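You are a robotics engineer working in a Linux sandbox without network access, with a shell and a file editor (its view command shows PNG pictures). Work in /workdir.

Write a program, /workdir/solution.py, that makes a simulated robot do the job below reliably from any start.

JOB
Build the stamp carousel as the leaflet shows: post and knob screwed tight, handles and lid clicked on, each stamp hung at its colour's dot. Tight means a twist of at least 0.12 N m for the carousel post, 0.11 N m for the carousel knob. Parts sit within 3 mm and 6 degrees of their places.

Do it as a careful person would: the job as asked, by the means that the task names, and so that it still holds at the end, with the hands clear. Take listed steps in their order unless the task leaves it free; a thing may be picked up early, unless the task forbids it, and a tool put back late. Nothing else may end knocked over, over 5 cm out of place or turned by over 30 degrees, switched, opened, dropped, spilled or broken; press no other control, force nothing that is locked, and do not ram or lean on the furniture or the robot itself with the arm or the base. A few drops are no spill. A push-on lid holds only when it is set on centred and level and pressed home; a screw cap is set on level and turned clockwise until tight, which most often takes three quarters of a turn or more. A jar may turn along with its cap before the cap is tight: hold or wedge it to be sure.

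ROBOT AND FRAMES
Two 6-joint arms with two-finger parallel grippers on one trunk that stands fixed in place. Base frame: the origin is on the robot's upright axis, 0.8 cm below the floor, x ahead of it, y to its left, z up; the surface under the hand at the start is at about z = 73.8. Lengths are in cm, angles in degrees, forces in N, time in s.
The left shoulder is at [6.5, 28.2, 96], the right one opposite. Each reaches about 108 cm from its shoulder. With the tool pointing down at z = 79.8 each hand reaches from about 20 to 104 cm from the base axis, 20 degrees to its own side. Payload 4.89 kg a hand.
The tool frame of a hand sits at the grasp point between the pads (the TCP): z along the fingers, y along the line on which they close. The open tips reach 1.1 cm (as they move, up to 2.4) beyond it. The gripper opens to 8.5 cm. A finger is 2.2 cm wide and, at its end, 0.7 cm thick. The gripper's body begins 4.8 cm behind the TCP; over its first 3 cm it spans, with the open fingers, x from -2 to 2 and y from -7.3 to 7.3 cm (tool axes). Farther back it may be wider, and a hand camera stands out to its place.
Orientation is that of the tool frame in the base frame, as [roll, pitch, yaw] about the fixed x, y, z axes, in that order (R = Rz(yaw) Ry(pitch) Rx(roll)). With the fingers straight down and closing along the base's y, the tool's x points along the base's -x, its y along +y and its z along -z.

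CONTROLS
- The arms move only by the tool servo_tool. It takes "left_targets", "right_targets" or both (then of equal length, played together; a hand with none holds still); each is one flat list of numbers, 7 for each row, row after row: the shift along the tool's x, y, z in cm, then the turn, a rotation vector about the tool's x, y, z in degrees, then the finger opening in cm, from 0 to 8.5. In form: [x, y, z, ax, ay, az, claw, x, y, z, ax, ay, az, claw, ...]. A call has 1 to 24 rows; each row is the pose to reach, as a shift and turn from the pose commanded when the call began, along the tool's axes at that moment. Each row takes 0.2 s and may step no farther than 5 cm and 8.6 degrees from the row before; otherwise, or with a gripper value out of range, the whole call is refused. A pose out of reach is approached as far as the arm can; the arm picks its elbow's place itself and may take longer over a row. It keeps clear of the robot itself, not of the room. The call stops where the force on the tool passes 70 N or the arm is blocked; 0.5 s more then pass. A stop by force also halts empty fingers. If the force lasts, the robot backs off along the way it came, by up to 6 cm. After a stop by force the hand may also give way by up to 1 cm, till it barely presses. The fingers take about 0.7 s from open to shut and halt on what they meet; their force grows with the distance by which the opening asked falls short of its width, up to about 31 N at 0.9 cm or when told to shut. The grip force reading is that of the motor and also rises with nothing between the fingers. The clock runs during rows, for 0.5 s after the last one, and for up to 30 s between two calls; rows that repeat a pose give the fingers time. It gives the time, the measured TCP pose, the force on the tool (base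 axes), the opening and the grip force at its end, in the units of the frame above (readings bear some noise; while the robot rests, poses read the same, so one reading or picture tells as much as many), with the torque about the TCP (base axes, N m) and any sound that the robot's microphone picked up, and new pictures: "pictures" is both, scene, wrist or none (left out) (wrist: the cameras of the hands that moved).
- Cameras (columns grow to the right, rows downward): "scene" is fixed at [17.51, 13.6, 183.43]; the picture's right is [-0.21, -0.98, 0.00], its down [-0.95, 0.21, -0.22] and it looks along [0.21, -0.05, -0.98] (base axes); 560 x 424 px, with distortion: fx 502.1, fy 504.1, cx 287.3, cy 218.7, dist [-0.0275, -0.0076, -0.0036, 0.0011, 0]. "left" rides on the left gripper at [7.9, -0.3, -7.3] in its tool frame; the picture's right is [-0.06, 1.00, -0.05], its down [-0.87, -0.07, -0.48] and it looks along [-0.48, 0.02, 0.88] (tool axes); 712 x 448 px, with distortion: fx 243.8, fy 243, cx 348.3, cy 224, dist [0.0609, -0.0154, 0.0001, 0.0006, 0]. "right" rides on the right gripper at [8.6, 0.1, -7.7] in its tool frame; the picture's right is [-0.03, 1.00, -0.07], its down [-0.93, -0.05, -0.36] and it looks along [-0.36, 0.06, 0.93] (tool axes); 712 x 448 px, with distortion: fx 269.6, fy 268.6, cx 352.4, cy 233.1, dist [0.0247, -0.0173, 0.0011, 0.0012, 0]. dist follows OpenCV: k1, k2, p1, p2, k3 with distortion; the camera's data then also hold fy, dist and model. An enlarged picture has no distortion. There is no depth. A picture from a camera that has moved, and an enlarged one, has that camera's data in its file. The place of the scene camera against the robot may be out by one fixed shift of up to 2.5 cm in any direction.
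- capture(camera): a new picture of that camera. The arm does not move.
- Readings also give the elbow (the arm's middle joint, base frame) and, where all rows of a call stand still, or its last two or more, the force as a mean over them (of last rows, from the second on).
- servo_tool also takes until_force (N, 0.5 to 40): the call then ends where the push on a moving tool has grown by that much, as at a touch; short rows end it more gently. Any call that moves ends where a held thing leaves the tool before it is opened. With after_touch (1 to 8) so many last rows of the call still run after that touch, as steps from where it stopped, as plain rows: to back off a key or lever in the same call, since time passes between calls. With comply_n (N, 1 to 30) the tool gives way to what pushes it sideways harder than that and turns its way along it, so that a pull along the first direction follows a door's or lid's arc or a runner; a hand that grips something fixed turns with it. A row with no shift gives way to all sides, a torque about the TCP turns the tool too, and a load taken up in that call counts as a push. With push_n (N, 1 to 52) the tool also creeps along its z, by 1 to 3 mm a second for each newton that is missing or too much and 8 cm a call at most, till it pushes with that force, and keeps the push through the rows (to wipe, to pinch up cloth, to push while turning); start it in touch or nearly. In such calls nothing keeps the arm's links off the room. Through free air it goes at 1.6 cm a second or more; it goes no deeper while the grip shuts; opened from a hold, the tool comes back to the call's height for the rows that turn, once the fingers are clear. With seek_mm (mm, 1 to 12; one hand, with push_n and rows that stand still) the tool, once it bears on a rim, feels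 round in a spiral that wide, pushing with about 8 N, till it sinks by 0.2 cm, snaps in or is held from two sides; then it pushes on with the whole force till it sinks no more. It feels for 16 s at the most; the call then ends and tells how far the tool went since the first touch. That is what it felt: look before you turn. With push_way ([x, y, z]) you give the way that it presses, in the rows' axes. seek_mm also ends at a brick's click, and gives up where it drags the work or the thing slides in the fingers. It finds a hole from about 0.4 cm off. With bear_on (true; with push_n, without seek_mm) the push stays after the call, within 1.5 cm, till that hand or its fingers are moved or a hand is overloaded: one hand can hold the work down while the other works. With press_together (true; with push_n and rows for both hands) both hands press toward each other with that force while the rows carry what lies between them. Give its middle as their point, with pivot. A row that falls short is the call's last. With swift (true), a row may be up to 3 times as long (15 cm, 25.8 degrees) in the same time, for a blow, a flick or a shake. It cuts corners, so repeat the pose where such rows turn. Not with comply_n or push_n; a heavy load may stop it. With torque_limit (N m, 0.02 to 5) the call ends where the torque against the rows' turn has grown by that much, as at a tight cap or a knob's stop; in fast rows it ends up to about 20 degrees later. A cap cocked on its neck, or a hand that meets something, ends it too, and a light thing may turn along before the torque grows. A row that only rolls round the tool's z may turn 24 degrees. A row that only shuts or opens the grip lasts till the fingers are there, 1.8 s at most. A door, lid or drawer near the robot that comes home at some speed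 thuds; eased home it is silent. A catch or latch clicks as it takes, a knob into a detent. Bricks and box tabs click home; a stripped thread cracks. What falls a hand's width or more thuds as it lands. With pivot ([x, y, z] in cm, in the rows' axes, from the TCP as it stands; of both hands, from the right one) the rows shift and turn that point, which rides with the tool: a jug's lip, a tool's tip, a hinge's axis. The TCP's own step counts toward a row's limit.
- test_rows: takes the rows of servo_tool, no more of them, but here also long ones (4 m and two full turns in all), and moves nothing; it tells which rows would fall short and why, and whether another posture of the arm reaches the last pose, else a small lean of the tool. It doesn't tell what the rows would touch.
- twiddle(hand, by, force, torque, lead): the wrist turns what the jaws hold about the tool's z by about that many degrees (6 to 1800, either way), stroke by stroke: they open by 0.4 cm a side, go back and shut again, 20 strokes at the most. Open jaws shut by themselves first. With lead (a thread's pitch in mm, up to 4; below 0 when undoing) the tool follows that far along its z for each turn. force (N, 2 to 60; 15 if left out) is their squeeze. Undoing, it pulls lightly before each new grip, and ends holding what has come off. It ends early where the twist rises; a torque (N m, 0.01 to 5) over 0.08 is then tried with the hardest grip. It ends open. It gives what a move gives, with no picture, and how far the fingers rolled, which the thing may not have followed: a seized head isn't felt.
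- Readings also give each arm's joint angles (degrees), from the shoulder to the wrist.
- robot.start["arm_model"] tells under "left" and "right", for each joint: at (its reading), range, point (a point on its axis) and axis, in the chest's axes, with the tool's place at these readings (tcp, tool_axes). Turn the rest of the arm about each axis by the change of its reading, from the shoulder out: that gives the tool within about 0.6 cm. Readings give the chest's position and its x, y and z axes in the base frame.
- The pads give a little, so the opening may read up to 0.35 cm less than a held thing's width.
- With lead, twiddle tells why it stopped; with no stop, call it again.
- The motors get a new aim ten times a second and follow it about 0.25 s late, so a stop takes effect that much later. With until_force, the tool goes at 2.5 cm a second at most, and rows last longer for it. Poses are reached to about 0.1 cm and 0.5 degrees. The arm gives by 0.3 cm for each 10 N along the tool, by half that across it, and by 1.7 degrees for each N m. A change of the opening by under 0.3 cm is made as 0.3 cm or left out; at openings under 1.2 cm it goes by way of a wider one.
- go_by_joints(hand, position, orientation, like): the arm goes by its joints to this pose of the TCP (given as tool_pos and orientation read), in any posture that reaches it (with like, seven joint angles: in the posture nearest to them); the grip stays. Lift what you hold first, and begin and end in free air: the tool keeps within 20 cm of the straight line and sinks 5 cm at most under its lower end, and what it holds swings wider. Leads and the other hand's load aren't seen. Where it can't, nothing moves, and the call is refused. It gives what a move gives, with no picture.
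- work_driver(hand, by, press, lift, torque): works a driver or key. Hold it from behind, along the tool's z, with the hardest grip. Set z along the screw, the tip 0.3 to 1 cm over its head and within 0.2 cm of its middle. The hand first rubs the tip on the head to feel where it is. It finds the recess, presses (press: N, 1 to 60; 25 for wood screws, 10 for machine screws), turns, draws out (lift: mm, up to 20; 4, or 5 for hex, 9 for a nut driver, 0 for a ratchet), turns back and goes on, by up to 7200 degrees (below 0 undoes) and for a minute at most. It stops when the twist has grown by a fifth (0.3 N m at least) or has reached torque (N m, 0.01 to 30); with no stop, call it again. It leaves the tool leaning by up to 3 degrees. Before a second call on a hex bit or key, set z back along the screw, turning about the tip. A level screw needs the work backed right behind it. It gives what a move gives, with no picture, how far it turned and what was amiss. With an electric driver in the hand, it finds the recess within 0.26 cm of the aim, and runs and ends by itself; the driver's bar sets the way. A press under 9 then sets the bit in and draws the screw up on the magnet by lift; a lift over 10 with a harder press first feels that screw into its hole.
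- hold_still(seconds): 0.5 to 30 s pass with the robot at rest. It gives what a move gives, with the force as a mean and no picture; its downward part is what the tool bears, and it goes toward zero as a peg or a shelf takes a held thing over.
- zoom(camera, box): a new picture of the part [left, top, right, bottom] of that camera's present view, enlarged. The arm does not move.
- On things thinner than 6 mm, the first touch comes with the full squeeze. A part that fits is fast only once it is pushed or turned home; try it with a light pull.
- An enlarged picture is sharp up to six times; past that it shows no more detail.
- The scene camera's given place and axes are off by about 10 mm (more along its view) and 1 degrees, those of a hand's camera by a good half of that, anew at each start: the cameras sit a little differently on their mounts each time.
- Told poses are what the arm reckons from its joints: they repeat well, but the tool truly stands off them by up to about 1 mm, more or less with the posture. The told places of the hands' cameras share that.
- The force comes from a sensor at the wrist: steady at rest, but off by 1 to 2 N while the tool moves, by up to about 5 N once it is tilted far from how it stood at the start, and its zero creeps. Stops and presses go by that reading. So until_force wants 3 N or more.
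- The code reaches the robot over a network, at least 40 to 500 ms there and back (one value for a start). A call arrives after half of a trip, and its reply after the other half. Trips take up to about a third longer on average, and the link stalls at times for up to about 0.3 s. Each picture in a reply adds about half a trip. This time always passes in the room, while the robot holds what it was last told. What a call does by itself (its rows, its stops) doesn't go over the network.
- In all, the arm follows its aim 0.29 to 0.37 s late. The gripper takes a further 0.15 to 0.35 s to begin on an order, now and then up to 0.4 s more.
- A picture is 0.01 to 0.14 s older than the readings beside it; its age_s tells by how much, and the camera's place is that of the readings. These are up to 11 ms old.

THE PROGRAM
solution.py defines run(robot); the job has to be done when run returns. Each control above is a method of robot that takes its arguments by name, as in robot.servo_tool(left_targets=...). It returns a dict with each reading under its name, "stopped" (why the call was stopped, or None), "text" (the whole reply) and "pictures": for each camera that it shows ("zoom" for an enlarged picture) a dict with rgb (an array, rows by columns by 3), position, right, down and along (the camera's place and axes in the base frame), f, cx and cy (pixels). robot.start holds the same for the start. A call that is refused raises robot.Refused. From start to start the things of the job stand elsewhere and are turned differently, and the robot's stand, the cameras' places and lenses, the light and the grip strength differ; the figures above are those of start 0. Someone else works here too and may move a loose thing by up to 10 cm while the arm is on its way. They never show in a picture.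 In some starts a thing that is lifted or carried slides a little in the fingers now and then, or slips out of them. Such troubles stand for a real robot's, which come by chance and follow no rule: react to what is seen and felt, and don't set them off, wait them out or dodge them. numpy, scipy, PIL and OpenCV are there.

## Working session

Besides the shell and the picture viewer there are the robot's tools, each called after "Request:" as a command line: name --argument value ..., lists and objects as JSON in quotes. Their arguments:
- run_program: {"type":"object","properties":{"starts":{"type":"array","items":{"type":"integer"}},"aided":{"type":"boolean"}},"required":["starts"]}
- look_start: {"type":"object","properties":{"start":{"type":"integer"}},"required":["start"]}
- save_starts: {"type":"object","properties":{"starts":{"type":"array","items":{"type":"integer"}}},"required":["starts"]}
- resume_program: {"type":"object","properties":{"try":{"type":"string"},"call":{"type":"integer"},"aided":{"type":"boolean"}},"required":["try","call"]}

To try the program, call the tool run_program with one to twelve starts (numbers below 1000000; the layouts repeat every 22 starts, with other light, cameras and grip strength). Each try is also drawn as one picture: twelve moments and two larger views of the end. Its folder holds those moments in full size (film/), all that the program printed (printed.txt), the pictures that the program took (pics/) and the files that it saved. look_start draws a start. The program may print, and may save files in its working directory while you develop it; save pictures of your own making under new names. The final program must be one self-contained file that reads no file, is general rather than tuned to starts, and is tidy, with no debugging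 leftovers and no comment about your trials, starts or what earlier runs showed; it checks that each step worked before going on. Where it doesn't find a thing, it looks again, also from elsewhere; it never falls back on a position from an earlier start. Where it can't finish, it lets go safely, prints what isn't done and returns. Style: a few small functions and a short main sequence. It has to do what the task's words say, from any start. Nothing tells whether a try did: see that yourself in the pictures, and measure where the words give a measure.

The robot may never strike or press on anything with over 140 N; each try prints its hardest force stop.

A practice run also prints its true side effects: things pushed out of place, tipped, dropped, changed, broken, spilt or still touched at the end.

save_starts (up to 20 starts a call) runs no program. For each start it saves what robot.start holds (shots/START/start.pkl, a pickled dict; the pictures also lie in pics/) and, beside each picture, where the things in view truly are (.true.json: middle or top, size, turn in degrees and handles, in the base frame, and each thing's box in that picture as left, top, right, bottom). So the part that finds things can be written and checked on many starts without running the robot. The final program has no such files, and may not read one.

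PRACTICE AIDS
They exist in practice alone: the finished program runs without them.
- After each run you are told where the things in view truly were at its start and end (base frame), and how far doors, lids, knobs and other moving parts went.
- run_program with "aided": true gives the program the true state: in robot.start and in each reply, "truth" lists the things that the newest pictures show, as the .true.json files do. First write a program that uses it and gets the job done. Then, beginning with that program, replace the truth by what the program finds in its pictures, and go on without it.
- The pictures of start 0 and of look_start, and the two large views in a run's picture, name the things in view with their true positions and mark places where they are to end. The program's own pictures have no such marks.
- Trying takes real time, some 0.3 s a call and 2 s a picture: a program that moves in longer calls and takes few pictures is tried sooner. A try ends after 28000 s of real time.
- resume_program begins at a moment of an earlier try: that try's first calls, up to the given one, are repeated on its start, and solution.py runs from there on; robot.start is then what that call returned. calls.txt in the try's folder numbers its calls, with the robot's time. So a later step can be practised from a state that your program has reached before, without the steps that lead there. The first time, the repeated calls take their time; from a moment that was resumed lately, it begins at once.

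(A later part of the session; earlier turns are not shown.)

```bash
cd /workdir && cat src/d_vision.py
```

```text
# ---------------------------------------------------------------- seeing

# How far a fit may shift (cm), turn (degrees) and resize a part.
FREE, UPRIGHT, FLAT = (1, 1, 1, 10, 10, 10, 0), (1, 1, 1, 0, 0, 10, 0), (1, 1, 0, 0, 0, 10, 0)
SLIDING = (1, 0.05, 1, 0.2, 10, 0.2, 0)


def camera_pose(shot):
    pose = shift(*shot["position"])
    pose[:3, :3] = Rotation.from_matrix(np.column_stack([shot[k] for k in ("right", "down", "along")])).as_matrix()
    return pose


def blur(image, sigma):
    return cv2.GaussianBlur(image, (0, 0), sigma)


def pixels(image, places, border=cv2.BORDER_CONSTANT):
    return cv2.remap(image, places.astype(np.float32), None, cv2.INTER_LINEAR, borderMode=border)


class Picture:
    """An enlarged picture of a hand camera, of something at a given distance."""

    def __init__(self, shot, hand, distance):
        self.rgb, self.f, self.middle = shot["rgb"], shot["f"], np.array([shot["cx"], shot["cy"]])
        self.hand, self.tool, self.width = hand, camera_pose(shot) @ inv(hand.told_mount), hand.width
        self.density, self.likenesses = self.f / distance, {}

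    @cached_property
    def log(self):
        return blur(np.log(self.rgb + np.float32(25)), 1)

    @property
    def hues(self):
        return np.log(blur(self.rgb + np.float32(6), 1)) @ np.float32([[1, 0, 0], [-1, -1, 1], [0, 1, 0]])

    @cached_property
    def grain(self):
        """The direction of the edges as a doubled angle, of length 1 where they are clear."""
        sigma = max(1.0, 0.06 * self.density)
        down, right = np.gradient(blur(self.log, sigma) * np.float32(sigma), axis=(0, 1))
        field = np.dstack([(down ** 2 - right ** 2).sum(-1), -2 * (down * right).sum(-1)])
        strength = norm(field, axis=-1)
        nearby = cv2.dilate(strength, np.ones((2 * int(2 * sigma) + 1,) * 2))
        return field / (0.75 * strength + 0.25 * nearby + 0.02 ** 2)[..., None]

    @property
    def pose(self):
        return self.tool @ self.hand.mount

    @property
    def eye(self):
        return self.pose[:3, 3]

    def project(self, points):
        pose = self.pose
        local = (points - pose[:3, 3]) @ pose[:3, :3]
        return self.middle + self.f * local[..., :2] / np.maximum(local[..., 2:], 0.1)

    def rays(self, places):
        return unit(np.insert((places - self.middle) / self.f, 2, 1, -1) @ self.pose[:3, :3].T)

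    def sample(self, image, points):
        return pixels(image, self.project(points), cv2.BORDER_REPLICATE)

    def likeness(self, colour):
        """How much each pixel looks like a colour, from 0 to 255."""
        if colour not in self.likenesses:
            hue = np.tanh(np.float32(COLOURS[colour]))
            spread = np.float32([0.08 + 0.12 * abs(hue[0]), 0.11 + 0.13 * abs(hue[0]) + 0.15 * abs(hue[1]), 0.38])
            misfit = (((np.tanh(self.hues - self.hand.mat_hue) - hue) / spread) ** 2).sum(-1)
            self.likenesses[colour] = np.uint8(255 / (1 + (misfit / 4) ** 2))
        return self.likenesses[colour]

    def shows(self, points, scenery=None):
        """Which points are in the picture and behind neither the fingers nor the scenery."""
        places = self.project(points)
        seen = np.all((places > 3) & (places < np.subtract(self.rgb.shape[1::-1], 4)), -1)
        if scenery:
            balls = finger_balls(self.width)
            centres, sights = apply(self.tool, balls[:, :3]) - self.eye, points - self.eye
            along = np.minimum(unit(sights) @ centres.T, norm(sights, axis=1)[:, None])
            misses = (centres ** 2).sum(1) + along ** 2 - 2 * along * (unit(sights) @ centres.T)
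            seen &= np.all(misses > (balls[:, 3] + 0.1) ** 2, 1) & ~scenery.hides(points, self.eye)
        return seen

    def support(self, edges, shifts=np.zeros((1, 3))):
        """How well each of the edges, shifted each way, runs along an edge of the picture."""
        places, middle = self.project(edges[:, :3]), edges[:, :3].mean(0)
        right, down = unit(self.project(edges[:, :3] + 0.01 * edges[:, 3:]) - places).T
        field = pixels(self.grain, places + (self.project(middle + shifts) - self.project(middle))[:, None])
        return field[..., 0] * (right ** 2 - down ** 2) + field[..., 1] * 2 * right * down

    def tint(self, part, shifts=np.zeros((1, 3)), scenery=None):
        """How well the colours agree with those of a part that is shifted each way."""
        frame, tints = part.frame, []
        for colour, points in part.kind.colours(frame).items():
            points = apply(frame, points.reshape(-1, 3))
            if len(points := points[self.shows(points, scenery)] if scenery else points):
                likeness = pixels(self.likeness(colour), self.project(points + shifts[:, None]))
                tints.append(likeness.mean(1) / 255 + 0.02)
        return np.prod(tints, 0) ** (1 / len(tints)) if tints else [0.5]

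    def edges_of(self, part, scenery):
        edges = placed(part.frame, part.kind.edges(apply(inv(part.frame), self.eye)))
        return edges[self.shows(edges[:, :3], scenery)]

    def offsets(self, edges, reach):
        """For each edge point: the point, the way across the edge, how far off it is seen and how clearly."""
        points = edges[:, :3]
        across = unit(np.cross(edges[:, 3:], points - self.eye))
        pixel = norm(points.mean(0) - self.eye) / self.f
        span = max(2, reach / pixel)
        steps = np.arange(-int(span) - 2, int(span) + 3)
        lines = points[:, None] + across[:, None] * pixel * steps[:, None]
        profile = np.mean([self.sample(self.log, lines + k * pixel * edges[:, None, 3:]) for k in (-2, 0, 2)], 0)
        slope = norm(profile[:, 2:] - profile[:, :-2], axis=-1)
        a, b, c = slope[:, :-2], slope[:, 1:-1], slope[:, 2:]
        merit = ((b > a) & (b >= c)) * b / (b + 0.15) * np.exp(-(steps[2:-2] / span) ** 2)
        best = np.arange(len(points)), merit.argmax(1)
        a, b, c = a[best], b[best], c[best]
        offset = steps[2:-2][best[1]] + np.clip((a - c) / (2 * (a - 2 * b + c) - 1e-9), -0.5, 0.5)
        return np.column_stack([points, across, offset * pixel, (merit[best] > 0) * b ** 2 / (b ** 2 + 0.06 ** 2)])


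def agreement(part, pictures, scenery):
    """How well the pictures bear out a part's place, from 0 to 1."""
    scores, weights = [0.0], [5.0]
    for picture in pictures:
        edges = picture.edges_of(part, scenery)
        if len(edges):
            scores.append(picture.support(edges).mean() * picture.tint(part, scenery=scenery)[0])
            weights.append(len(edges))
    return np.average(scores, weights=weights)


def fit(part, pictures, scenery, give=FREE, reach=0.35, axes=LEVEL):
    """Moves a part until its edges lie on those in the pictures, and tells how well they agree."""
    moved, stiffness = np.zeros(7), np.diag(0.03 / (np.array(give) + 1e-6)) ** 2
    for k, limit in enumerate(np.geomspace(reach, 0.05, 9)):
        if k % 5 == 0:
            outlines = {picture: placed(inv(part.frame), picture.edges_of(part, scenery)) for picture in pictures}
        seen = [picture.offsets(placed(part.frame, edges), limit) for picture, edges in outlines.items() if len(edges)]
        if not seen:
            return 0.0
        points, across, offset, clearness = np.split(np.vstack(seen), [3, 6, 7], 1)
        centre, basis = part.centre, axes[:3, :3]
        effect = np.column_stack([across @ basis, np.radians(np.cross(points - centre, across)) @ basis,
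                                  ((points - centre) * across).sum(1)])
        step = np.zeros(7)
        for _ in range(5):
            weighted = effect * clearness / (1 + ((offset - effect @ step[:, None]) * 4 / limit) ** 2)
            step = np.linalg.solve(weighted.T @ effect + stiffness, weighted.T @ offset[:, 0] - stiffness @ moved)
        moved += step
        part.size *= 1 + step[6]
        part.pose = shift(*centre + basis @ step[:3]) @ turn(*basis @ step[3:6]) @ shift(*-part.centre) @ part.pose
    return agreement(part, pictures, scenery)


def resting(part, spot, attitude):
    """The pose of a part that lies in an attitude with its middle over a spot."""
    turned = part.at(attitude)
    return shift(*spot - [*turned.centre[:2], turned.skin[:, 2].min()]) @ attitude


def likely_spots(part, pictures, scenery, count):
    """The spots on the bench that have the colours of a part, lying as it does, and some edges about them."""
    places = scenery.spots[:, None] + part.centre[2] * UP
    colours = part.kind.colours(part.pose)
    spreads = [max(0.4, 0.7 * norm(apply(part.frame, points)[..., :2], axis=-1).mean()) for points in colours.values()]
    total, views = np.zeros((2, len(places), 1))
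    for picture in pictures:
        def around(image, spread):
            return pixels(blur(cv2.pyrDown(image), spread * picture.density / 2), picture.project(places) / 2)
        tints = [around((picture.likeness(colour) / np.float32(255)) ** 2, spread) + 1e-9
                 for colour, spread in zip(colours, spreads)]
        tint = np.exp(0.4 * np.average(np.log(tints), 0, [points.size for points in colours.values()]))
        total += picture.shows(places) * tint * np.sqrt(around(norm(picture.grain, axis=-1), max(spreads)))
        views += picture.shows(places)
    merit, chosen = np.ravel(total / (views + 0.3) * (views > 1)), []
    least = 0.4 * merit.max()
    while len(chosen) < count and merit.max() > least:
        chosen.append(scenery.spots[merit.argmax()])
        merit[np.abs(scenery.spots - chosen[-1]).max(1) < 1.2] = 0
    return chosen


def best_near(part, spot, poses, pictures):
    """The best match, and its pose, among some poses that are moved to about a spot."""
    shifts = lattice(LEVEL, 1, 1, 0.2).reshape(-1, 3)
    scores = np.zeros((len(poses), len(shifts)))
    pictures = [picture for picture in pictures if picture.shows(spot)]
    for (k, pose), picture in itertools.product(enumerate(poses), pictures):
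        guess = part.at(shift(*spot) @ pose)
        edges = placed(guess.frame, part.kind.sketch(apply(inv(guess.frame), picture.eye)))
        scores[k] += (picture.support(edges, shifts).mean(1) + 0.1) * picture.tint(guess, shifts)
    k, j = np.unravel_index(scores.argmax(), scores.shape)
    return scores[k, j] / (len(pictures) + 0.2), part.at(shift(*spot + shifts[j]) @ poses[k])


def yaws_of(kind, attitude):
    """The turns about the upright that make a part look different when it lies in an attitude."""
    period = 360 if abs(attitude[2, 2]) < 0.99 else max(1, kind.period)
    return [turn(z=yaw) for yaw in np.arange(0, period, min(15, 50 / kind.radius))]


def nudged(part, pictures):
    """The best match for a part that has been turned, or has sunk or shifted a little."""
    poses = [shift(z=rise) @ yaw @ shift(*-part.centre) @ part.pose
             for yaw in yaws_of(part.kind, part.pose) for rise in (-0.6, -0.3, 0, 0.3)]
    return best_near(part, part.centre, poses, pictures)[1]


def levelled(part, pictures, scenery):
    """How convincing the fit is that is found with a part stood level, and that fit."""
    level = part.at(about(part.centre, swing(part.pose[:3, 2], UP)) @ part.pose)
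    return fit(level, pictures, scenery, UPRIGHT, 0.2), level


def refit(part, pictures, scenery, enough=1.0):
    """How convincing the best fit is that is found from a part's pose, leant in several ways, and that fit."""
    pictures, fits = [picture for picture in pictures if picture.shows(part.centre)], []
    for lean in (0 * UP, *circle(12, 0, 4)):
        guess = part.at(about(part.centre, turn(*lean)) @ part.pose)
        fit(guess, pictures, scenery, (1, 1, 0.1 if any(lean) else 0.01, 0.5, 0.5, 10, 0))
        fits.append((fit(guess, pictures, scenery, reach=0.2) * scenery.plausibility(guess), guess))
        guess.score = fits[-1][0]  #DEBUG
        if fits[-1][0] > enough or fits[0][0] < 0.08:
            break
    return max(fits, key=first)


def search(part, pictures, scenery, count=1, hunches=()):
    """Up to so many of such parts as the pictures show, the most convincing first."""
    kind, fits = part.kind, [refit(hunch, pictures, scenery, 0.33) for hunch in hunches]
    for rest in kind.rests:
        poses = yaws_of(kind, rest) @ resting(part, 0 * UP, rest)
        spots = likely_spots(part.at(poses[0]), pictures, scenery, 8 * count + 300 // len(poses))
        guesses = ranked(best_near(part, spot, poses, pictures) for spot in spots)
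        fits += [refit(guess, pictures, scenery, 0.33) for guess in list(apart(guesses, scenery))[:count + 2]]
    search.last, search.all = list(apart(ranked(fits, 0.05), scenery)), fits  #DEBUG
    return list(apart(ranked(fits, kind.convincing), scenery))[:count]


def first(pair):
    return pair[0]


def likeliest(scored):
    """The first of some scored things, unless another one scores clearly higher."""
    expected, *others = scored
    return max([expected, *[other for other in others if other[0] > 1.1 * expected[0]]], key=first)


def ranked(scored, least=0.0):
    return [thing for score, thing in sorted(scored, key=first, reverse=True) if score > least]


def apart(guesses, scenery):
    """Those guesses that take up the room neither of an earlier one nor of a known thing."""
    taken = list(scenery.parts)
    for guess in guesses:
        if not any(overlap(guess, other) for other in taken):
            taken.append(guess)
            yield guess


def overlap(part, other):
    """Whether a good share of a part would be inside another."""
    if norm(part.centre - other.centre) > part.kind.radius + other.kind.radius:
        return False
    core = apply(inv(other.frame), part.centre + 0.9 * (part.skin - part.centre))
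    return np.any([solid.holds(core) for solid in other.kind.solids], 0).mean() > 0.15


def find_base(picture, middle):
    """Roughly where the base lies: the dark rectangle of its size, if there is one."""
    grid = lattice(shift(*middle), 45, 55, 0.2)
    grey = cv2.medianBlur(picture.sample(picture.rgb, grid).max(-1), 5)
    found = []
    for level in np.geomspace(15, 120, 25):
        dark = cv2.morphologyEx(np.uint8(grey < level), cv2.MORPH_CLOSE, np.ones((3, 3)))
        for outline in cv2.findContours(dark, cv2.RETR_LIST, cv2.CHAIN_APPROX_SIMPLE)[0]:
            (column, row), (a, b), angle = cv2.minAreaRect(outline)
            if abs(max(a, b) * 0.2 - 24) < 3 and abs(min(a, b) * 0.2 - 13) < 2.2:
                found.append((cv2.contourArea(outline) / a / b, int(row), int(column), 90 * (b > a) - angle))
    if not found or max(found)[0] < 0.75:
        return None
    _, row, column, yaw = max(found)
    return shift(*grid[row, column]) @ turn(z=(yaw + 90) % 180 - 90)


def triangulate(one, other):
    """The points of the features that two pictures have in common."""
    (spots_a, looks_a), (spots_b, looks_b) = (cv2.SIFT_create(contrastThreshold=0.02).detectAndCompute(p.rgb, None)
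                                              for p in (one, other))
    pairs = cv2.BFMatcher(crossCheck=True).match(looks_a, looks_b)
    a = one.rays(np.array([spots_a[pair.queryIdx].pt for pair in pairs]))
    b = other.rays(np.array([spots_b[pair.trainIdx].pt for pair in pairs]))
    normal, gap = np.cross(a, b), other.eye - one.eye
    depth = (np.cross(gap, b) * normal).sum(1) / (normal ** 2).sum(1)
    return (one.eye + a * depth[:, None])[np.abs(unit(normal) @ gap) < 0.3]


def find_leaflet(pictures, base):
    """The leaflet on its stand: first the plane of its print, then its outline in that plane."""
    points = apply(inv(base.pose), triangulate(*pictures))
    points = points[np.all((points > [8, -45, 0]) & (points < [60, 45, 35]), 1)]
    if len(points) < 25:
        raise Trouble("the leaflet is not to be seen")
    triples = np.random.default_rng(0).choice(points, (300, 3))
    points = max((points[np.abs((points - a) @ unit(np.cross(b - a, c - a))) < 0.3]
                  for a, b, c in triples if norm(np.cross(b - a, c - a)) > 1), key=len)
    normal = np.linalg.svd(points - points.mean(0), full_matrices=False)[2][2]
    normal *= np.sign(normal[0])
    board = shift(*points.mean(0)) @ turn(z=heading(normal)) @ turn(y=-np.degrees(np.arcsin(normal[2])))
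    foot = (0.4 - BASE_HEIGHT - MAT_HEIGHT - board[2, 3]) / board[2, 2]
    right, left = np.quantile(apply(inv(board), points)[:, 1], [0.02, 0.98])
    guesses = [Part("sheet", SHEET, size, base.pose @ board @ shift(0, aside, foot))
               for aside in np.linspace(left - 20, right + 20, 11) for size in (0.94, 0.98, 1.02, 1.06)]
    sheet = max(guesses, key=lambda guess: fit(guess, pictures, None, (1, 1, 1, 0.5, 0.5, 1, 0.02), 0.7))
    debug("leaflet", fit(sheet, pictures, None), sheet.size, (inv(base.pose @ board @ shift(z=foot)) @ sheet.pose)[:3, 3])  #DEBUG
    return Part("leaflet", STAND, sheet.size, sheet.pose)


class Scenery:
    """The mat, the table and some of the things on them, as they stand now."""

    def __init__(self, parts, mat):
        self.parts, self.mat = parts, mat
        pegs = apply(mat.frame, MAT.skin[MAT.skin[:, 2] > 0.1])
        self.tree = cKDTree(np.vstack([pegs, *[part.skin for part in parts]]), balanced_tree=False)

    def inside_mat(self, points):
        return (MAT.solids[0].half - np.abs(apply(inv(self.mat.frame), points)))[..., :2].min(-1)

    def floor(self, points):
        return self.mat.pose[2, 3] - MAT_HEIGHT * (self.inside_mat(points) < -0.5)

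    def distance(self, points, limit):
        return np.minimum(self.tree.query(points, distance_upper_bound=limit)[0], limit)

    def headroom(self, points):
        """How far points are from the two walls, the shelf, the next desk, the cloth and the robot's chest."""
        x, y, z = np.moveaxis(apply(inv(self.mat.pose), points), -1, 0)
        return np.min([59 - x, y + 85.5, np.maximum(18.5 - x, 74 - 0.28 * x - z), np.maximum(75 - y, z - 20),
                       norm([x - 17, y + 59.5, z + 3], axis=0) - 12.7,
                       np.maximum(points[..., 0] - 16.5, points[..., 2] - 97)], 0)

    def clearance(self, balls):
        """How far each set of balls stays from the things, the room and, counted threefold, the floor."""
        centres, radii = balls[..., :3], balls[..., 3]
        gaps = np.minimum(3 * (centres[..., 2] - radii - self.floor(centres)), self.headroom(centres) - radii)
        for some, limit in ((radii <= 1, 2.5), (radii > 1, 7.5)):
            gaps[some] = np.minimum(gaps[some], self.distance(centres[some], limit) - radii[some])
        return gaps.min(-1)

    def hides(self, points, eye):
        rays = points[:, None] + unit(eye - points)[:, None] * np.arange(0.6, 21, 0.35)[:, None]
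        return np.any(self.distance(rays, 0.3) < 0.22, 1)

    def plausibility(self, part):
        """1 for a part that stands on something; less if it is overturned, sunk into the floor or afloat."""
        skin = part.skin
        sunk = np.quantile(self.mat.pose[2, 3] - MAT_HEIGHT * (self.inside_mat(skin) < 0.3) - skin[:, 2], 0.995)
        afloat = min((skin[:, 2] - self.floor(skin)).min(), self.distance(skin, 1).min())
        return np.interp(tilt_of(part.pose), [30, 90, 130], [1, 0.9, 0.75]) / (1 + (max(sunk, afloat, 0) / 0.5) ** 4)

    @cached_property
    def spots(self):
        """Free places where something may lie: on the table, the mat, the base and the disc."""
        spots = lattice(self.mat.pose @ shift(6), 36, 62, 0.65).reshape(-1, 3)
        spots[:, 2] = self.floor(spots)
        for part in self.parts:
            local = apply(inv(part.frame), spots)
            if part.kind is STAND:
                spots = spots[(local[:, 0] < 0) | (np.abs(local[:, 1]) > 20)]
            elif part.kind in (BASE, DISC):
                inside, top = (-0.5, 0) if part.kind is BASE else (0.2, 0.47)
                over = local[part.kind.solids[0].holds(local * [1, 1, 0] + inside * UP)]
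                spots = np.vstack([spots, apply(part.frame, over * [1, 1, 0] + top * UP)])
        return spots[self.distance(spots + 0.9 * UP, 1) > 0.5]
```

```bash
cd /workdir && cat src/e_arms.py src/f_bench.py
```

```text
# ---------------------------------------------------------------- the arms

UPPER_ARM, FOREARM, WRIST, WRIST_ASIDE, TOOL, REACH, OPEN = 42.5, 39.2, 10.0, 13.35, 24.2, 81.0, 8.5


def fingertip(width):
    """How far the fingers reach beyond the TCP at an opening."""
    return np.sqrt(5.68 ** 2 - (width / 2 - 0.55) ** 2) - 3.25


def finger_balls(width):
    """The two fingers and their links as balls (x, y, z, radius) in the tool frame."""
    side, tip = width / 2, fingertip(width)
    balls = [(x, side + y, tip - 0.3, 0.3) for x in (-0.85, -0.28, 0.28, 0.85) for y in (0.3, 0.6)]
    balls += [(x, side + y, tip - back, 0.35) for x in (-0.8, 0, 0.8) for y in (0.35, 1.0)
              for back in np.arange(0.8, 4, 0.5)]
    for x in (-1, 1):
        balls += [*np.linspace((0.5 * x, side + 2.1, tip - 5, 1), (0.5 * x, 5.5 + 0.1 * width, tip - 9, 1), 4),
                  *np.linspace((1.1 * x, side + 1.0, tip - 4.8, 0.9), (1.1 * x, 1.3, -7.7, 0.9), 4)]
    return np.vstack([balls, np.multiply(balls, [1, -1, 1, 1])])


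class Hand:
    """An arm with its gripper and its camera."""

    def __init__(self, robot, side):
        self.robot, self.side, self.sign = robot, side, 1 if side == "left" else -1
        self.claw, self.load, self.trail, self.tried, self.heard = OPEN, None, [], [], ""
        self.read(robot.start)
        self.shoulder = np.add(robot.start["chest position"], robot.start["arm_model"][side]["point"][0])
        self.parking = shift(34, 45 * self.sign, 112) @ DOWN
        self.lens = robot.start["pictures"][side]
        self.mount = self.told_mount = inv(self.pose) @ camera_pose(self.lens)
        self.mat_hue = None
        # The camera sees best halfway between the fingers and the upper edge of its picture.
        self.gaze = np.tan((0.64 - np.arcsin(self.mount[0, 2]) - np.arctan(self.lens["cy"] / self.lens["f"])) / 2)

    def read(self, reply):
        self.pose = shift(*reply[self.side + "_tool_pos"])
        self.pose[:3, :3] = Rotation.from_euler("xyz", reply[self.side + "_orientation"], degrees=True).as_matrix()
        self.width, self.torque = reply[self.side + "_grip_width"], reply[self.side + "_moment"][2]
        self.heard += str(reply.get("heard", ""))
        return reply.get("stopped")

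    def call(self, control, **arguments):
        """Uses one of the robot's controls, and tells why it stopped if it did."""
        try:
            return self.read(getattr(self.robot, control)(**arguments))
        except self.robot.Refused as refusal:
            raise Trouble(f"{control} was refused: {refusal}") from None

    def servo(self, poses, **options):
        steps = inv(self.pose) @ poses
        rows = np.column_stack([steps[:, :3, 3], turn_of(steps), [self.claw] * len(steps)])
        stopped = self.call("servo_tool", **{self.side + "_targets": rows.round(4).ravel().tolist()}, **options)
        if self.load and self.width < self.load.width - 0.6:
            raise Trouble(f"the {self.load.part.name} slipped from the fingers")
        return stopped

    def grip(self, claw):
        self.claw = min(claw, OPEN)
        self.servo([self.pose] * 3)

    def glide(self, poses):
        """Moves through free air along poses that lie close together."""
        poses = [*poses, poses[-1], poses[-1]]
        for k in range(0, len(poses), 24):
            if stopped := self.servo(poses[k:k + 24]):
                raise Trouble(stopped)
            if norm((self.pose - poses[k:k + 24][-1])[:3, 3]) > 2:
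                raise Trouble(f"the {self.side} arm fell short")

    def feel(self, goal, force=4.0):
        """Moves slowly and straight to a pose, and tells whether it touched something on the way."""
        self.trail.append(self.pose)
        return bool(self.servo([*between(self.pose, goal, 0.15, 22), goal], until_force=force))

    def approach(self, goal):
        """Moves slowly and exactly to a pose where nothing should be in the way."""
        for _ in range(3):
            if self.feel(goal, 5.0):
                raise Trouble(f"the {self.side} hand met something")
            debug("approach", (inv(goal) @ self.pose)[:3, 3], turn_of(inv(goal) @ self.pose))  #DEBUG
            if norm((self.pose - goal)[:2] @ [0, 0, 3, 1]) < 0.04:
                break
        if norm((self.pose - goal)[:3, 3]) > 0.3:
            raise Trouble(f"the {self.side} arm fell short")

    def push(self, force, **options):
        """Presses straight down."""
        return self.servo([self.pose] * 6, push_n=force, push_way=(-self.pose[2, :3]).round(3).tolist(), **options)

    def back_out(self):
        """Goes back to free air by the way it came."""
        while self.trail:
            pose = self.trail.pop()
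            if norm((pose - self.pose)[:3, 3]) > 0.3:
                self.glide(between(self.pose, pose, 0.8))

    def posture(self, poses):
        """For each pose: the arm's pan, the wrist's distance out, the TCP's height, the tool's pitch, lean and roll."""
        poses = np.reshape(poses, (-1, 4, 4))
        wrist = poses[:, :3, 3] - TOOL * poses[:, :3, 2] - self.shoulder
        radius = np.maximum(norm(wrist[:, :2], axis=1), WRIST_ASIDE)
        pan = heading(wrist) + self.sign * np.degrees(np.arcsin(WRIST_ASIDE / radius))
        attitude = Rotation.from_rotvec(np.outer(-pan, UP), True) * Rotation.from_matrix((poses @ DOWN)[:, :3, :3])
        angles = attitude.as_euler("YXZ", degrees=True)
        out = np.sqrt(radius ** 2 - WRIST_ASIDE ** 2) - WRIST * np.cos(np.radians(angles[:, 0]))
        return np.column_stack([pan, out, poses[:, 2, 3], angles])

    def wrist_rise(self, height, pitch, lean):
        """How far the end of the forearm is above the shoulder."""
        pitch, lean = np.radians([pitch, lean])
        return height + TOOL * np.cos(pitch) * np.cos(lean) + WRIST * np.sin(pitch) - self.shoulder[2]

    def pose_at(self, posture):
        pan, out, height, pitch, lean, roll = posture
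        out = np.clip(out, 14, np.sqrt(REACH ** 2 - self.wrist_rise(height, pitch, lean) ** 2))
        pose = (shift(*self.shoulder) @ turn(z=pan) @ shift(out, -self.sign * WRIST_ASIDE) @ turn(y=pitch)
                @ shift(WRIST) @ turn(x=lean) @ turn(z=roll) @ DOWN @ shift(z=TOOL))
        return shift(z=height - pose[2, 3]) @ pose

    def strain(self, poses):
        """How awkward each pose is for the arm; infinite where it is out of reach."""
        pan, out, height, pitch, lean, roll = self.posture(poses).T
        reach = np.hypot(out, self.wrist_rise(height, pitch, lean))
        across = np.abs(pan - 9 * self.sign)
        possible = (out > 18) & np.all(np.abs([reach, across, pitch, lean, roll]).T < [REACH, 60, 68, 58, 165], 1)
        awkward = (pitch / 45) ** 2 + (lean / 40) ** 2 + (roll / 200) ** 2
        awkward += ((reach - 50) / 32) ** 8 + (across / 60) ** 8
        return np.where(possible, awkward, np.inf)

    def gripper_balls(self, width):
        """The fingers, the body, the box on its back and the camera on its strut."""
        body = [(0, y, -6.8, 2) for y in (-2, 0, 2)] + [(0, 0, z, 4.2) for z in (-11, -14, -17)] + [(0, 0, -TOOL, 6)]
        box = [(-4.6, y, z, 1.5) for y in (-0.8, 0.8) for z in (-8.8, -11.3)]
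        return np.vstack([finger_balls(width), body, box, (5, 0, -11.3, 1.3), (*apply(self.mount, -1.7 * UP), 2.8)])

    def balls(self, poses, tool_balls):
        """The room that the tool, the wrist and the forearm take up at each pose, as balls in the base frame."""
        balls = []
        for pose, (pan, out, height, pitch, lean, _) in zip(poses, self.posture(poses)):
            rise = self.wrist_rise(height, pitch, lean)
            reach = np.clip(np.hypot(out, rise), 10, REACH)
            slope = np.arctan2(rise, out) - np.arccos((reach ** 2 + FOREARM ** 2 - UPPER_ARM ** 2) / 2 / reach / FOREARM)
            arm = [(out, -self.sign * aside, rise) for aside in (WRIST_ASIDE, WRIST_ASIDE / 2)]
            arm += [(out - back * np.cos(slope), 0, rise - back * np.sin(slope)) for back in range(0, 36, 6)]
            centres = np.vstack([apply(pose, tool_balls[:, :3]), apply(shift(*self.shoulder) @ turn(z=pan), arm)])
            balls.append(np.column_stack([centres, [*tool_balls[:, 3], *[6] * len(arm)]]))
        return np.array(balls)

    def route(self, goal, height, bow=0.0):
        """Poses on a way to the goal that keeps above a height and bows in toward the shoulder."""
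        way = np.linspace(*self.posture([self.pose, goal]), 121)
        way[:, 1] -= bow * np.sin(np.linspace(0, np.pi, len(way)))
        way[:, 2] = np.maximum(way[:, 2], height)
        poses = np.array([self.pose_at(posture) for posture in way])
        rows = np.cumsum([0, *stride(poses[:-1], poses[1:], 2.4)])
        poses = poses[np.searchsorted(rows, np.linspace(0, rows[-1], int(rows[-1]) + 2))]
        return [*between(self.pose, poses[0], 2.4), *poses, poses[-1], *between(poses[-1], goal, 2.4)]

    def viewpoint(self, point, eye, yaw=0.0, aside=0.0):
        """The tool pose from which the camera, at the eye, sees a point past the fingers."""
        upright = turn(z=yaw) @ DOWN
        return shift(*eye) @ swing(apply(upright, [-self.gaze, aside, 1]), point - eye) @ upright @ shift(*-self.mount[:3, 3])

    def photo(self, point, size):
        """An enlarged picture of so many centimetres about a point."""
        x, y, z = apply(inv(self.pose @ self.mount), point)
        scale, full = self.lens["f"] / max(z, 1), np.array(self.lens["rgb"].shape[1::-1]) / 2
        half = full * np.clip(size * scale / 2 / full[1], 1 / 6, 1)
        middle = np.clip([self.lens["cx"] + scale * x, self.lens["cy"] + scale * y], half, 2 * full - half)
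        reply = self.robot.zoom(camera=self.side, box=np.round([*middle - half, *middle + half]).astype(int).tolist())
        picture = Picture(reply["pictures"]["zoom"], self, max(z, 5))
        self.pose = picture.tool
        return picture


def stride(start, end, step):
    """How many rows it takes from one pose to another, at so many centimetres a row."""
    move = inv(start) @ end
    return np.maximum(norm(move[..., :3, 3], axis=-1) / step, norm(turn_of(move), axis=-1) / 5.5)


def between(start, end, step, most=1000):
    """Poses on the straight way from one pose to another."""
    move, count = inv(start) @ end, min(int(stride(start, end, step)) + 1, most)
    return [start @ shift(*move[:3, 3] * k / count) @ turn(*turn_of(move) * k / count) for k in range(1, count + 1)]


# ---------------------------------------------------------------- the bench

def lettering(picture, grid):
    """Gold lettering as it lies on a grid of points."""
    gold = blur(picture.sample(picture.rgb, grid) @ np.float32([1, 0.5, -1]), 1)
    return cv2.morphologyEx(gold, cv2.MORPH_TOPHAT, np.ones((13, 13)))


def logo_pixel(picture, logo, template):
    """Where a picture shows the middle of the logo."""
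    match = cv2.matchTemplate(lettering(picture, lattice(logo, 3.8, 6, 0.04)), template, cv2.TM_CCOEFF_NORMED)
    i, j = np.add(np.unravel_index(match[1:-1, 1:-1].argmax(), match[1:-1, 1:-1].shape), 1)
    peak = [k + (a - c) / (2 * (a - 2 * b + c)) for k, (a, b, c) in ((i, match[i - 1:i + 2, j]), (j, match[i, j - 1:j + 2]))]
    return picture.project(apply(logo, [*np.multiply(peak, 0.04) - 3, 0]))


def solve_mount(hand, logo, pictures, places):
    """Corrects the camera's place on the hand, and the logo's, so that all views meet; gives the typical miss."""
    start = logo[:3, 3].copy()

    def misses(x):
        hand.mount, logo[:3, 3] = hand.told_mount @ shift(*x[:3]) @ turn(*x[3:6]), start + x[6:]
        seen = [(p.project(logo[:3, 3]) - place) / p.density / 0.02 for p, place in zip(pictures, places)]
        return np.concatenate([*seen, x[:6] / 0.4, x[6:] / 1.5])

    solution = least_squares(misses, least_squares(misses, np.zeros(9)).x, loss="soft_l1").x
    return 0.02 * np.median(np.abs(misses(solution)[:-9]))


class Bench:
    """The two hands and all that is known of the things before them."""

    def __init__(self, robot):
        self.hands = self.left, self.right = Hand(robot, "left"), Hand(robot, "right")
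        self.base, self.mat, self.parts, self.busy = Part("base", BASE), Part("mat", MAT), [], self.left
        self.random = np.random.default_rng(0)

    def __getitem__(self, name):
        return next(part for part in self.parts if part.name == name)

    def scenery(self, *without):
        return Scenery([part for part in self.parts if part.local is not None and part not in without], self.mat)

    def start_afresh(self):
        for hand in self.hands:
            hand.tried, hand.heard = [], ""

    def clicked(self):
        return any("snap" in hand.heard for hand in self.hands)

    def hand_for(self, point):
        return min(self.hands, key=lambda hand: abs(norm((point - hand.shoulder)[:2]) - 52) - 10 * (hand is self.busy))

    def park(self):
        self.travel(self.busy, self.busy.parking)

    def travel(self, hand, goal):
        """Takes a hand and its load to a pose by the lowest clear way, once the other hand has made room."""
        if hand is not self.busy:
            self.park()
            self.busy = hand
        scenery, balls = self.scenery(hand.load and hand.load.part), hand.gripper_balls(max(hand.width, hand.claw))
        if hand.load:
            skin = apply(inv(hand.pose), hand.load.part.skin)
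            balls = np.vstack([balls, np.insert(skin[::1 + len(skin) // 200], 3, 0, 1)])
        low = min(hand.pose[2, 3], goal[2, 3])
        for rise, bow in sorted(itertools.product((0, 2, 4, 7, 10, 13, 16, 20, 25, 32, 40), (0, 10, 20)),
                                key=lambda way: way[0] + way[1] / 3):
            poses = np.array(hand.route(goal, low + rise, bow))
            from_ends = np.minimum(stride(poses, hand.pose, 2), stride(poses, goal, 2))
            if np.all(scenery.clearance(hand.balls(poses, balls)) > np.interp(from_ends, [0.6, 1, 3], [-3, 0.1, 1.4])):
                return hand.glide(poses)
        raise NoWay(f"no clear way for the {hand.side} hand")

    def views(self, hand, point, distances, yaws, slants=(25, 40)):
        """Poses from which a hand sees a point, and the directions from which they do."""
        out = heading(point - hand.shoulder)
        ways = [apply(turn(z=angle + self.random.uniform(0, 30)) @ turn(y=slant), UP)
                for angle in range(0, 360, 30) for slant in slants]
        views = [(hand.viewpoint(point, point + distance * way, out + yaw, aside), way)
                 for way, distance, yaw, aside in itertools.product(ways, distances, yaws, (-0.5, 0.5))]
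        return map(np.array, zip(*views))

    def best_view(self, hand, poses, costs):
        """Goes to the cheapest of the poses that is clear, and tells which it was."""
        scenery, balls, costs = self.scenery(), hand.gripper_balls(hand.claw), costs + hand.strain(poses)
        for k in np.argsort(costs)[:np.isfinite(costs).sum()]:
            if poses[k][2, 3] > self.mat.pose[2, 3] + 4 and scenery.clearance(hand.balls(poses[k:k + 1], balls)) > 1.45:
                with suppress(NoWay):
                    self.travel(hand, poses[k])
                    return k
        raise Trouble(f"the {hand.side} hand finds no place to look from")

    def look(self, part, size, hand=None, point=None):
        """Two pictures of a part from different sides."""
        point = part.centre if point is None else point
        hand, scenery, skin = hand or self.hand_for(point), self.scenery(part), self.random.choice(part.skin, 40)
        poses, ways = self.views(hand, point, np.add(max(22, 1.2 * size), (0, 10)), (-50, 0, 50), (25, 40, 56))
        hidden = {way: scenery.hides(skin, point + 25 * np.array(way)).mean() for way in set(map(tuple, ways))}
        costs = np.array([(20 if part.kind in STAMPS.values() else 5) * hidden[tuple(way)] for way in ways])
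        costs += norm(poses[:, :3, 3] - point, axis=1) / 12 + 1.5 * (ways[:, 2] < 0.7)
        pictures = []
        for _ in range(2):
            k = self.best_view(hand, poses, costs + stride(hand.pose, poses, 2) / 40)
            pictures.append(hand.photo(point, size))
            costs += np.interp(np.degrees(np.arccos(0.999 * ways @ ways[k])), [15, 30, 48], [20, 3, 0])
        return pictures

    def calibrate(self, hand, logo):
        """Finds where a camera truly sits on its hand, from many views of the logo on the base."""
        point = logo[:3, 3]
        poses, ways = self.views(hand, point, [30], [0])
        self.best_view(hand, poses, 3 * ways[:, 0])
        pictures, grid = [hand.photo(point, 12)], lattice(logo, 3, 5, 0.04)
        point[:] = grid.reshape(-1, 3)[cv2.blur(lettering(pictures[0], grid), (130, 20)).argmax()]
        places = [pictures[0].project(point)]
        for yaw, count in ((-70, 5), (0, 2), (70, 6)):
            poses, _ = self.views(hand, point, (22, 25, 28, 44), [yaw])
            for _ in range(count):
                self.best_view(hand, poses, self.random.uniform(0, 15, len(poses)))
                pictures.append(hand.photo(point, 10))
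                eye, ray = pictures[0].eye, pictures[0].rays(places[0])
                middle = eye + ray * (point[2] - eye[2]) / ray[2]
                template = lettering(pictures[0], lattice(shift(*middle - point) @ logo, 0.8, 3, 0.04))
                places[1:] = [logo_pixel(picture, logo, template) for picture in pictures[1:]]
                miss = solve_mount(hand, logo, pictures, places)
        debug("calibrated", hand.side, miss, point, (inv(hand.told_mount) @ hand.mount)[:3, 3])  #DEBUG
        if miss > 0.06:
            raise Trouble(f"the views of the {hand.side} camera do not agree")

    def shoot(self, hand, eye, point, size):
        """A picture of a point from an eye; both are given from the base, toward the hand's own side."""
        eye, point = apply(self.base.pose, np.multiply([eye, point], [1, hand.sign, 1]))
        self.travel(hand, hand.pose_at(hand.posture(hand.viewpoint(point, eye))[0]))
        return hand.photo(point, size)

    def spot_base(self):
        """Finds the base roughly from high above; all about it counts as taken until it has been seen."""
        for hand in self.hands:
            hand.glide(hand.route(hand.parking, 105))
        hand = self.busy
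        for ahead in (48, 66, 84):
            middle = np.array([ahead, 10, TABLE + BASE_HEIGHT])
            eye = [20 + ahead / 4, 10 + 8 * hand.sign, 126] + self.random.uniform(-3, 3, 3)
            hand.glide(hand.route(hand.viewpoint(middle, eye), 112))
            self.base.pose = find_base(hand.photo(middle, 65), middle)
            if self.base.pose is not None:
                break
        else:
            raise Trouble("the base is not to be seen")
        self.mat.pose = self.base.place(UNDER_BASE)
        unseen = Kind([Box(0, 70, 10, 27, at=shift(21)), Box(44, 90, 10.5, 10.5)])
        self.parts = [self.base, Part("unseen", unseen, pose=self.base.pose)]

    def get_ready(self):
        """Calibrates the cameras and finds the base, the leaflet, the mat and the parts."""
        self.spot_base()
        base, logo, of_base, of_leaflet = self.base, self.base.place(LOGO), [], []
        for hand in self.hands:
            self.calibrate(hand, logo)
            of_base += self.look(base, 28, hand)
            around = apply(base.pose, lattice(shift(-12, 0, -BASE_HEIGHT), 3, 14, 0.5))
            hand.mat_hue = np.median(np.vstack([p.sample(p.hues, around)[p.shows(around)] for p in of_base[-2:]]), 0)
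            of_leaflet.append(self.shoot(hand, (-10, 10, 42), (26, 0, 10), 46))
        guesses = [base.at(logo @ turn(z=yaw) @ inv(LOGO)) for yaw in range(-9, 10, 3)]
        score, best = max(((fit(guess, of_base, None, (1, 1, 0, 0, 0, 10, 0.03), 0.7), guess) for guess in guesses), key=first)
        debug("base", score, best.size, best.pose[:3, 3], turn_of(best.pose))  #DEBUG
        if score < 0.35:
            raise Trouble("the base does not look as it should")
        base.pose, base.size, self.mat.size = best.pose, best.size, best.size
        self.mat.pose = base.place(UNDER_BASE)
        self.parts = [base, find_leaflet(of_leaflet, base), *[Part(name, kind, base.size) for name, kind in KIT]]
        self.survey()

    def survey(self):
        """Looks over the whole bench and finds all loose parts anew."""
        pictures = [self.shoot(hand, self.random.uniform(-3, 3, 3) + (x, y, 43), (ahead, 26, -1), 38)
                    for hand in sorted(self.hands, key=lambda hand: hand is not self.busy)
                    for x, y, ahead in ((-24, 12, -12), (-4, 12, 10), (-4, 36, 10), (-24, 36, -12))]
        loose = [part for part in self.parts if part.kind.grips and not part.host]
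        known = [part.at(part.pose) for part in loose if part.local is not None]
        for part in loose:
            part.pose = None
        fit(self.mat, pictures, self.scenery(), FLAT, 1.5)
        if fit(self.base.at(self.base.pose), pictures, self.scenery(self.base), FLAT) < 0.35:
            for found in search(self.base, pictures, Scenery([self["leaflet"]], self.mat)):
                self.base.pose = found.pose
        for kind in dict.fromkeys(part.kind for part in loose):
            alike, hunches = ([part for part in parts if part.kind is kind] for parts in (loose, known))
            for part, found in zip(alike, search(alike[0], pictures, self.scenery(), len(alike), hunches)):
                part.pose = found.pose
                debug("survey", part.name, found.score, part.centre, tilt_of(part.pose))  #DEBUG

    def find(self, part, pictures):
        """Finds a part in pictures of the place where it should be, and tells whether it is there."""
        others = [other for other in self.parts if other.kind is part.kind and other is not part
                  and other.local is not None and all(picture.shows(other.centre) for picture in pictures)]
        scenery = self.scenery(part, *others)
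        seen = search(part, pictures, scenery, 1 + len(others)) if part.kind.grips else []
        seen.sort(key=lambda found: part.off(found.pose)[0])
        guesses = [part, nudged(part, pictures), *seen[:1]]
        score, best = max((refit(guess, pictures, scenery) for guess in guesses), key=first)
        debug("find", part.name, score, best.centre, tilt_of(best.pose), "moved", part.off(best.pose), truth(best))  #DEBUG
        level_score, level = likeliest(levelled(guess, pictures, scenery) for guess in (*guesses[:2], best))
        if level_score > score * np.interp(tilt_of(best.pose), [2, 4, 9, 15, 30], [0, 0.85, 0.95, 1, 1.2]):
            if tilt_of(best.pose) > 3: debug("levelled", level_score, level.centre, truth(level))  #DEBUG
            score, best = max(score, level_score), level
        elif not part.kind.period:
            best.pose = best.pose @ turn(z=heading(best.pose[2]))
        if score < part.kind.convincing:
            return False
        part.pose = best.pose
        for found in seen:
            if others and not overlap(found, part):
                others.sort(key=lambda other: other.off(found.pose)[0])
                others.pop(0).pose = found.pose
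        for other in others:
            other.pose = None if overlap(other, part) else other.pose
        return True

    def locate(self, part, hand=None, point=None):
        """Finds a part exactly: where it was, else round about there, else anywhere on the bench."""
        close = min(2 * part.kind.radius + 4, 19)
        if part.local is not None:
            if self.find(part, self.look(part, close, hand, point)):
                return
            if self.find(part, self.look(part, 32)) and self.find(part, self.look(part, close)):
                return
        self.survey()
        if part.local is None or not self.find(part, self.look(part, close)):
            raise Lost(f"the {part.name} is not to be found")
```

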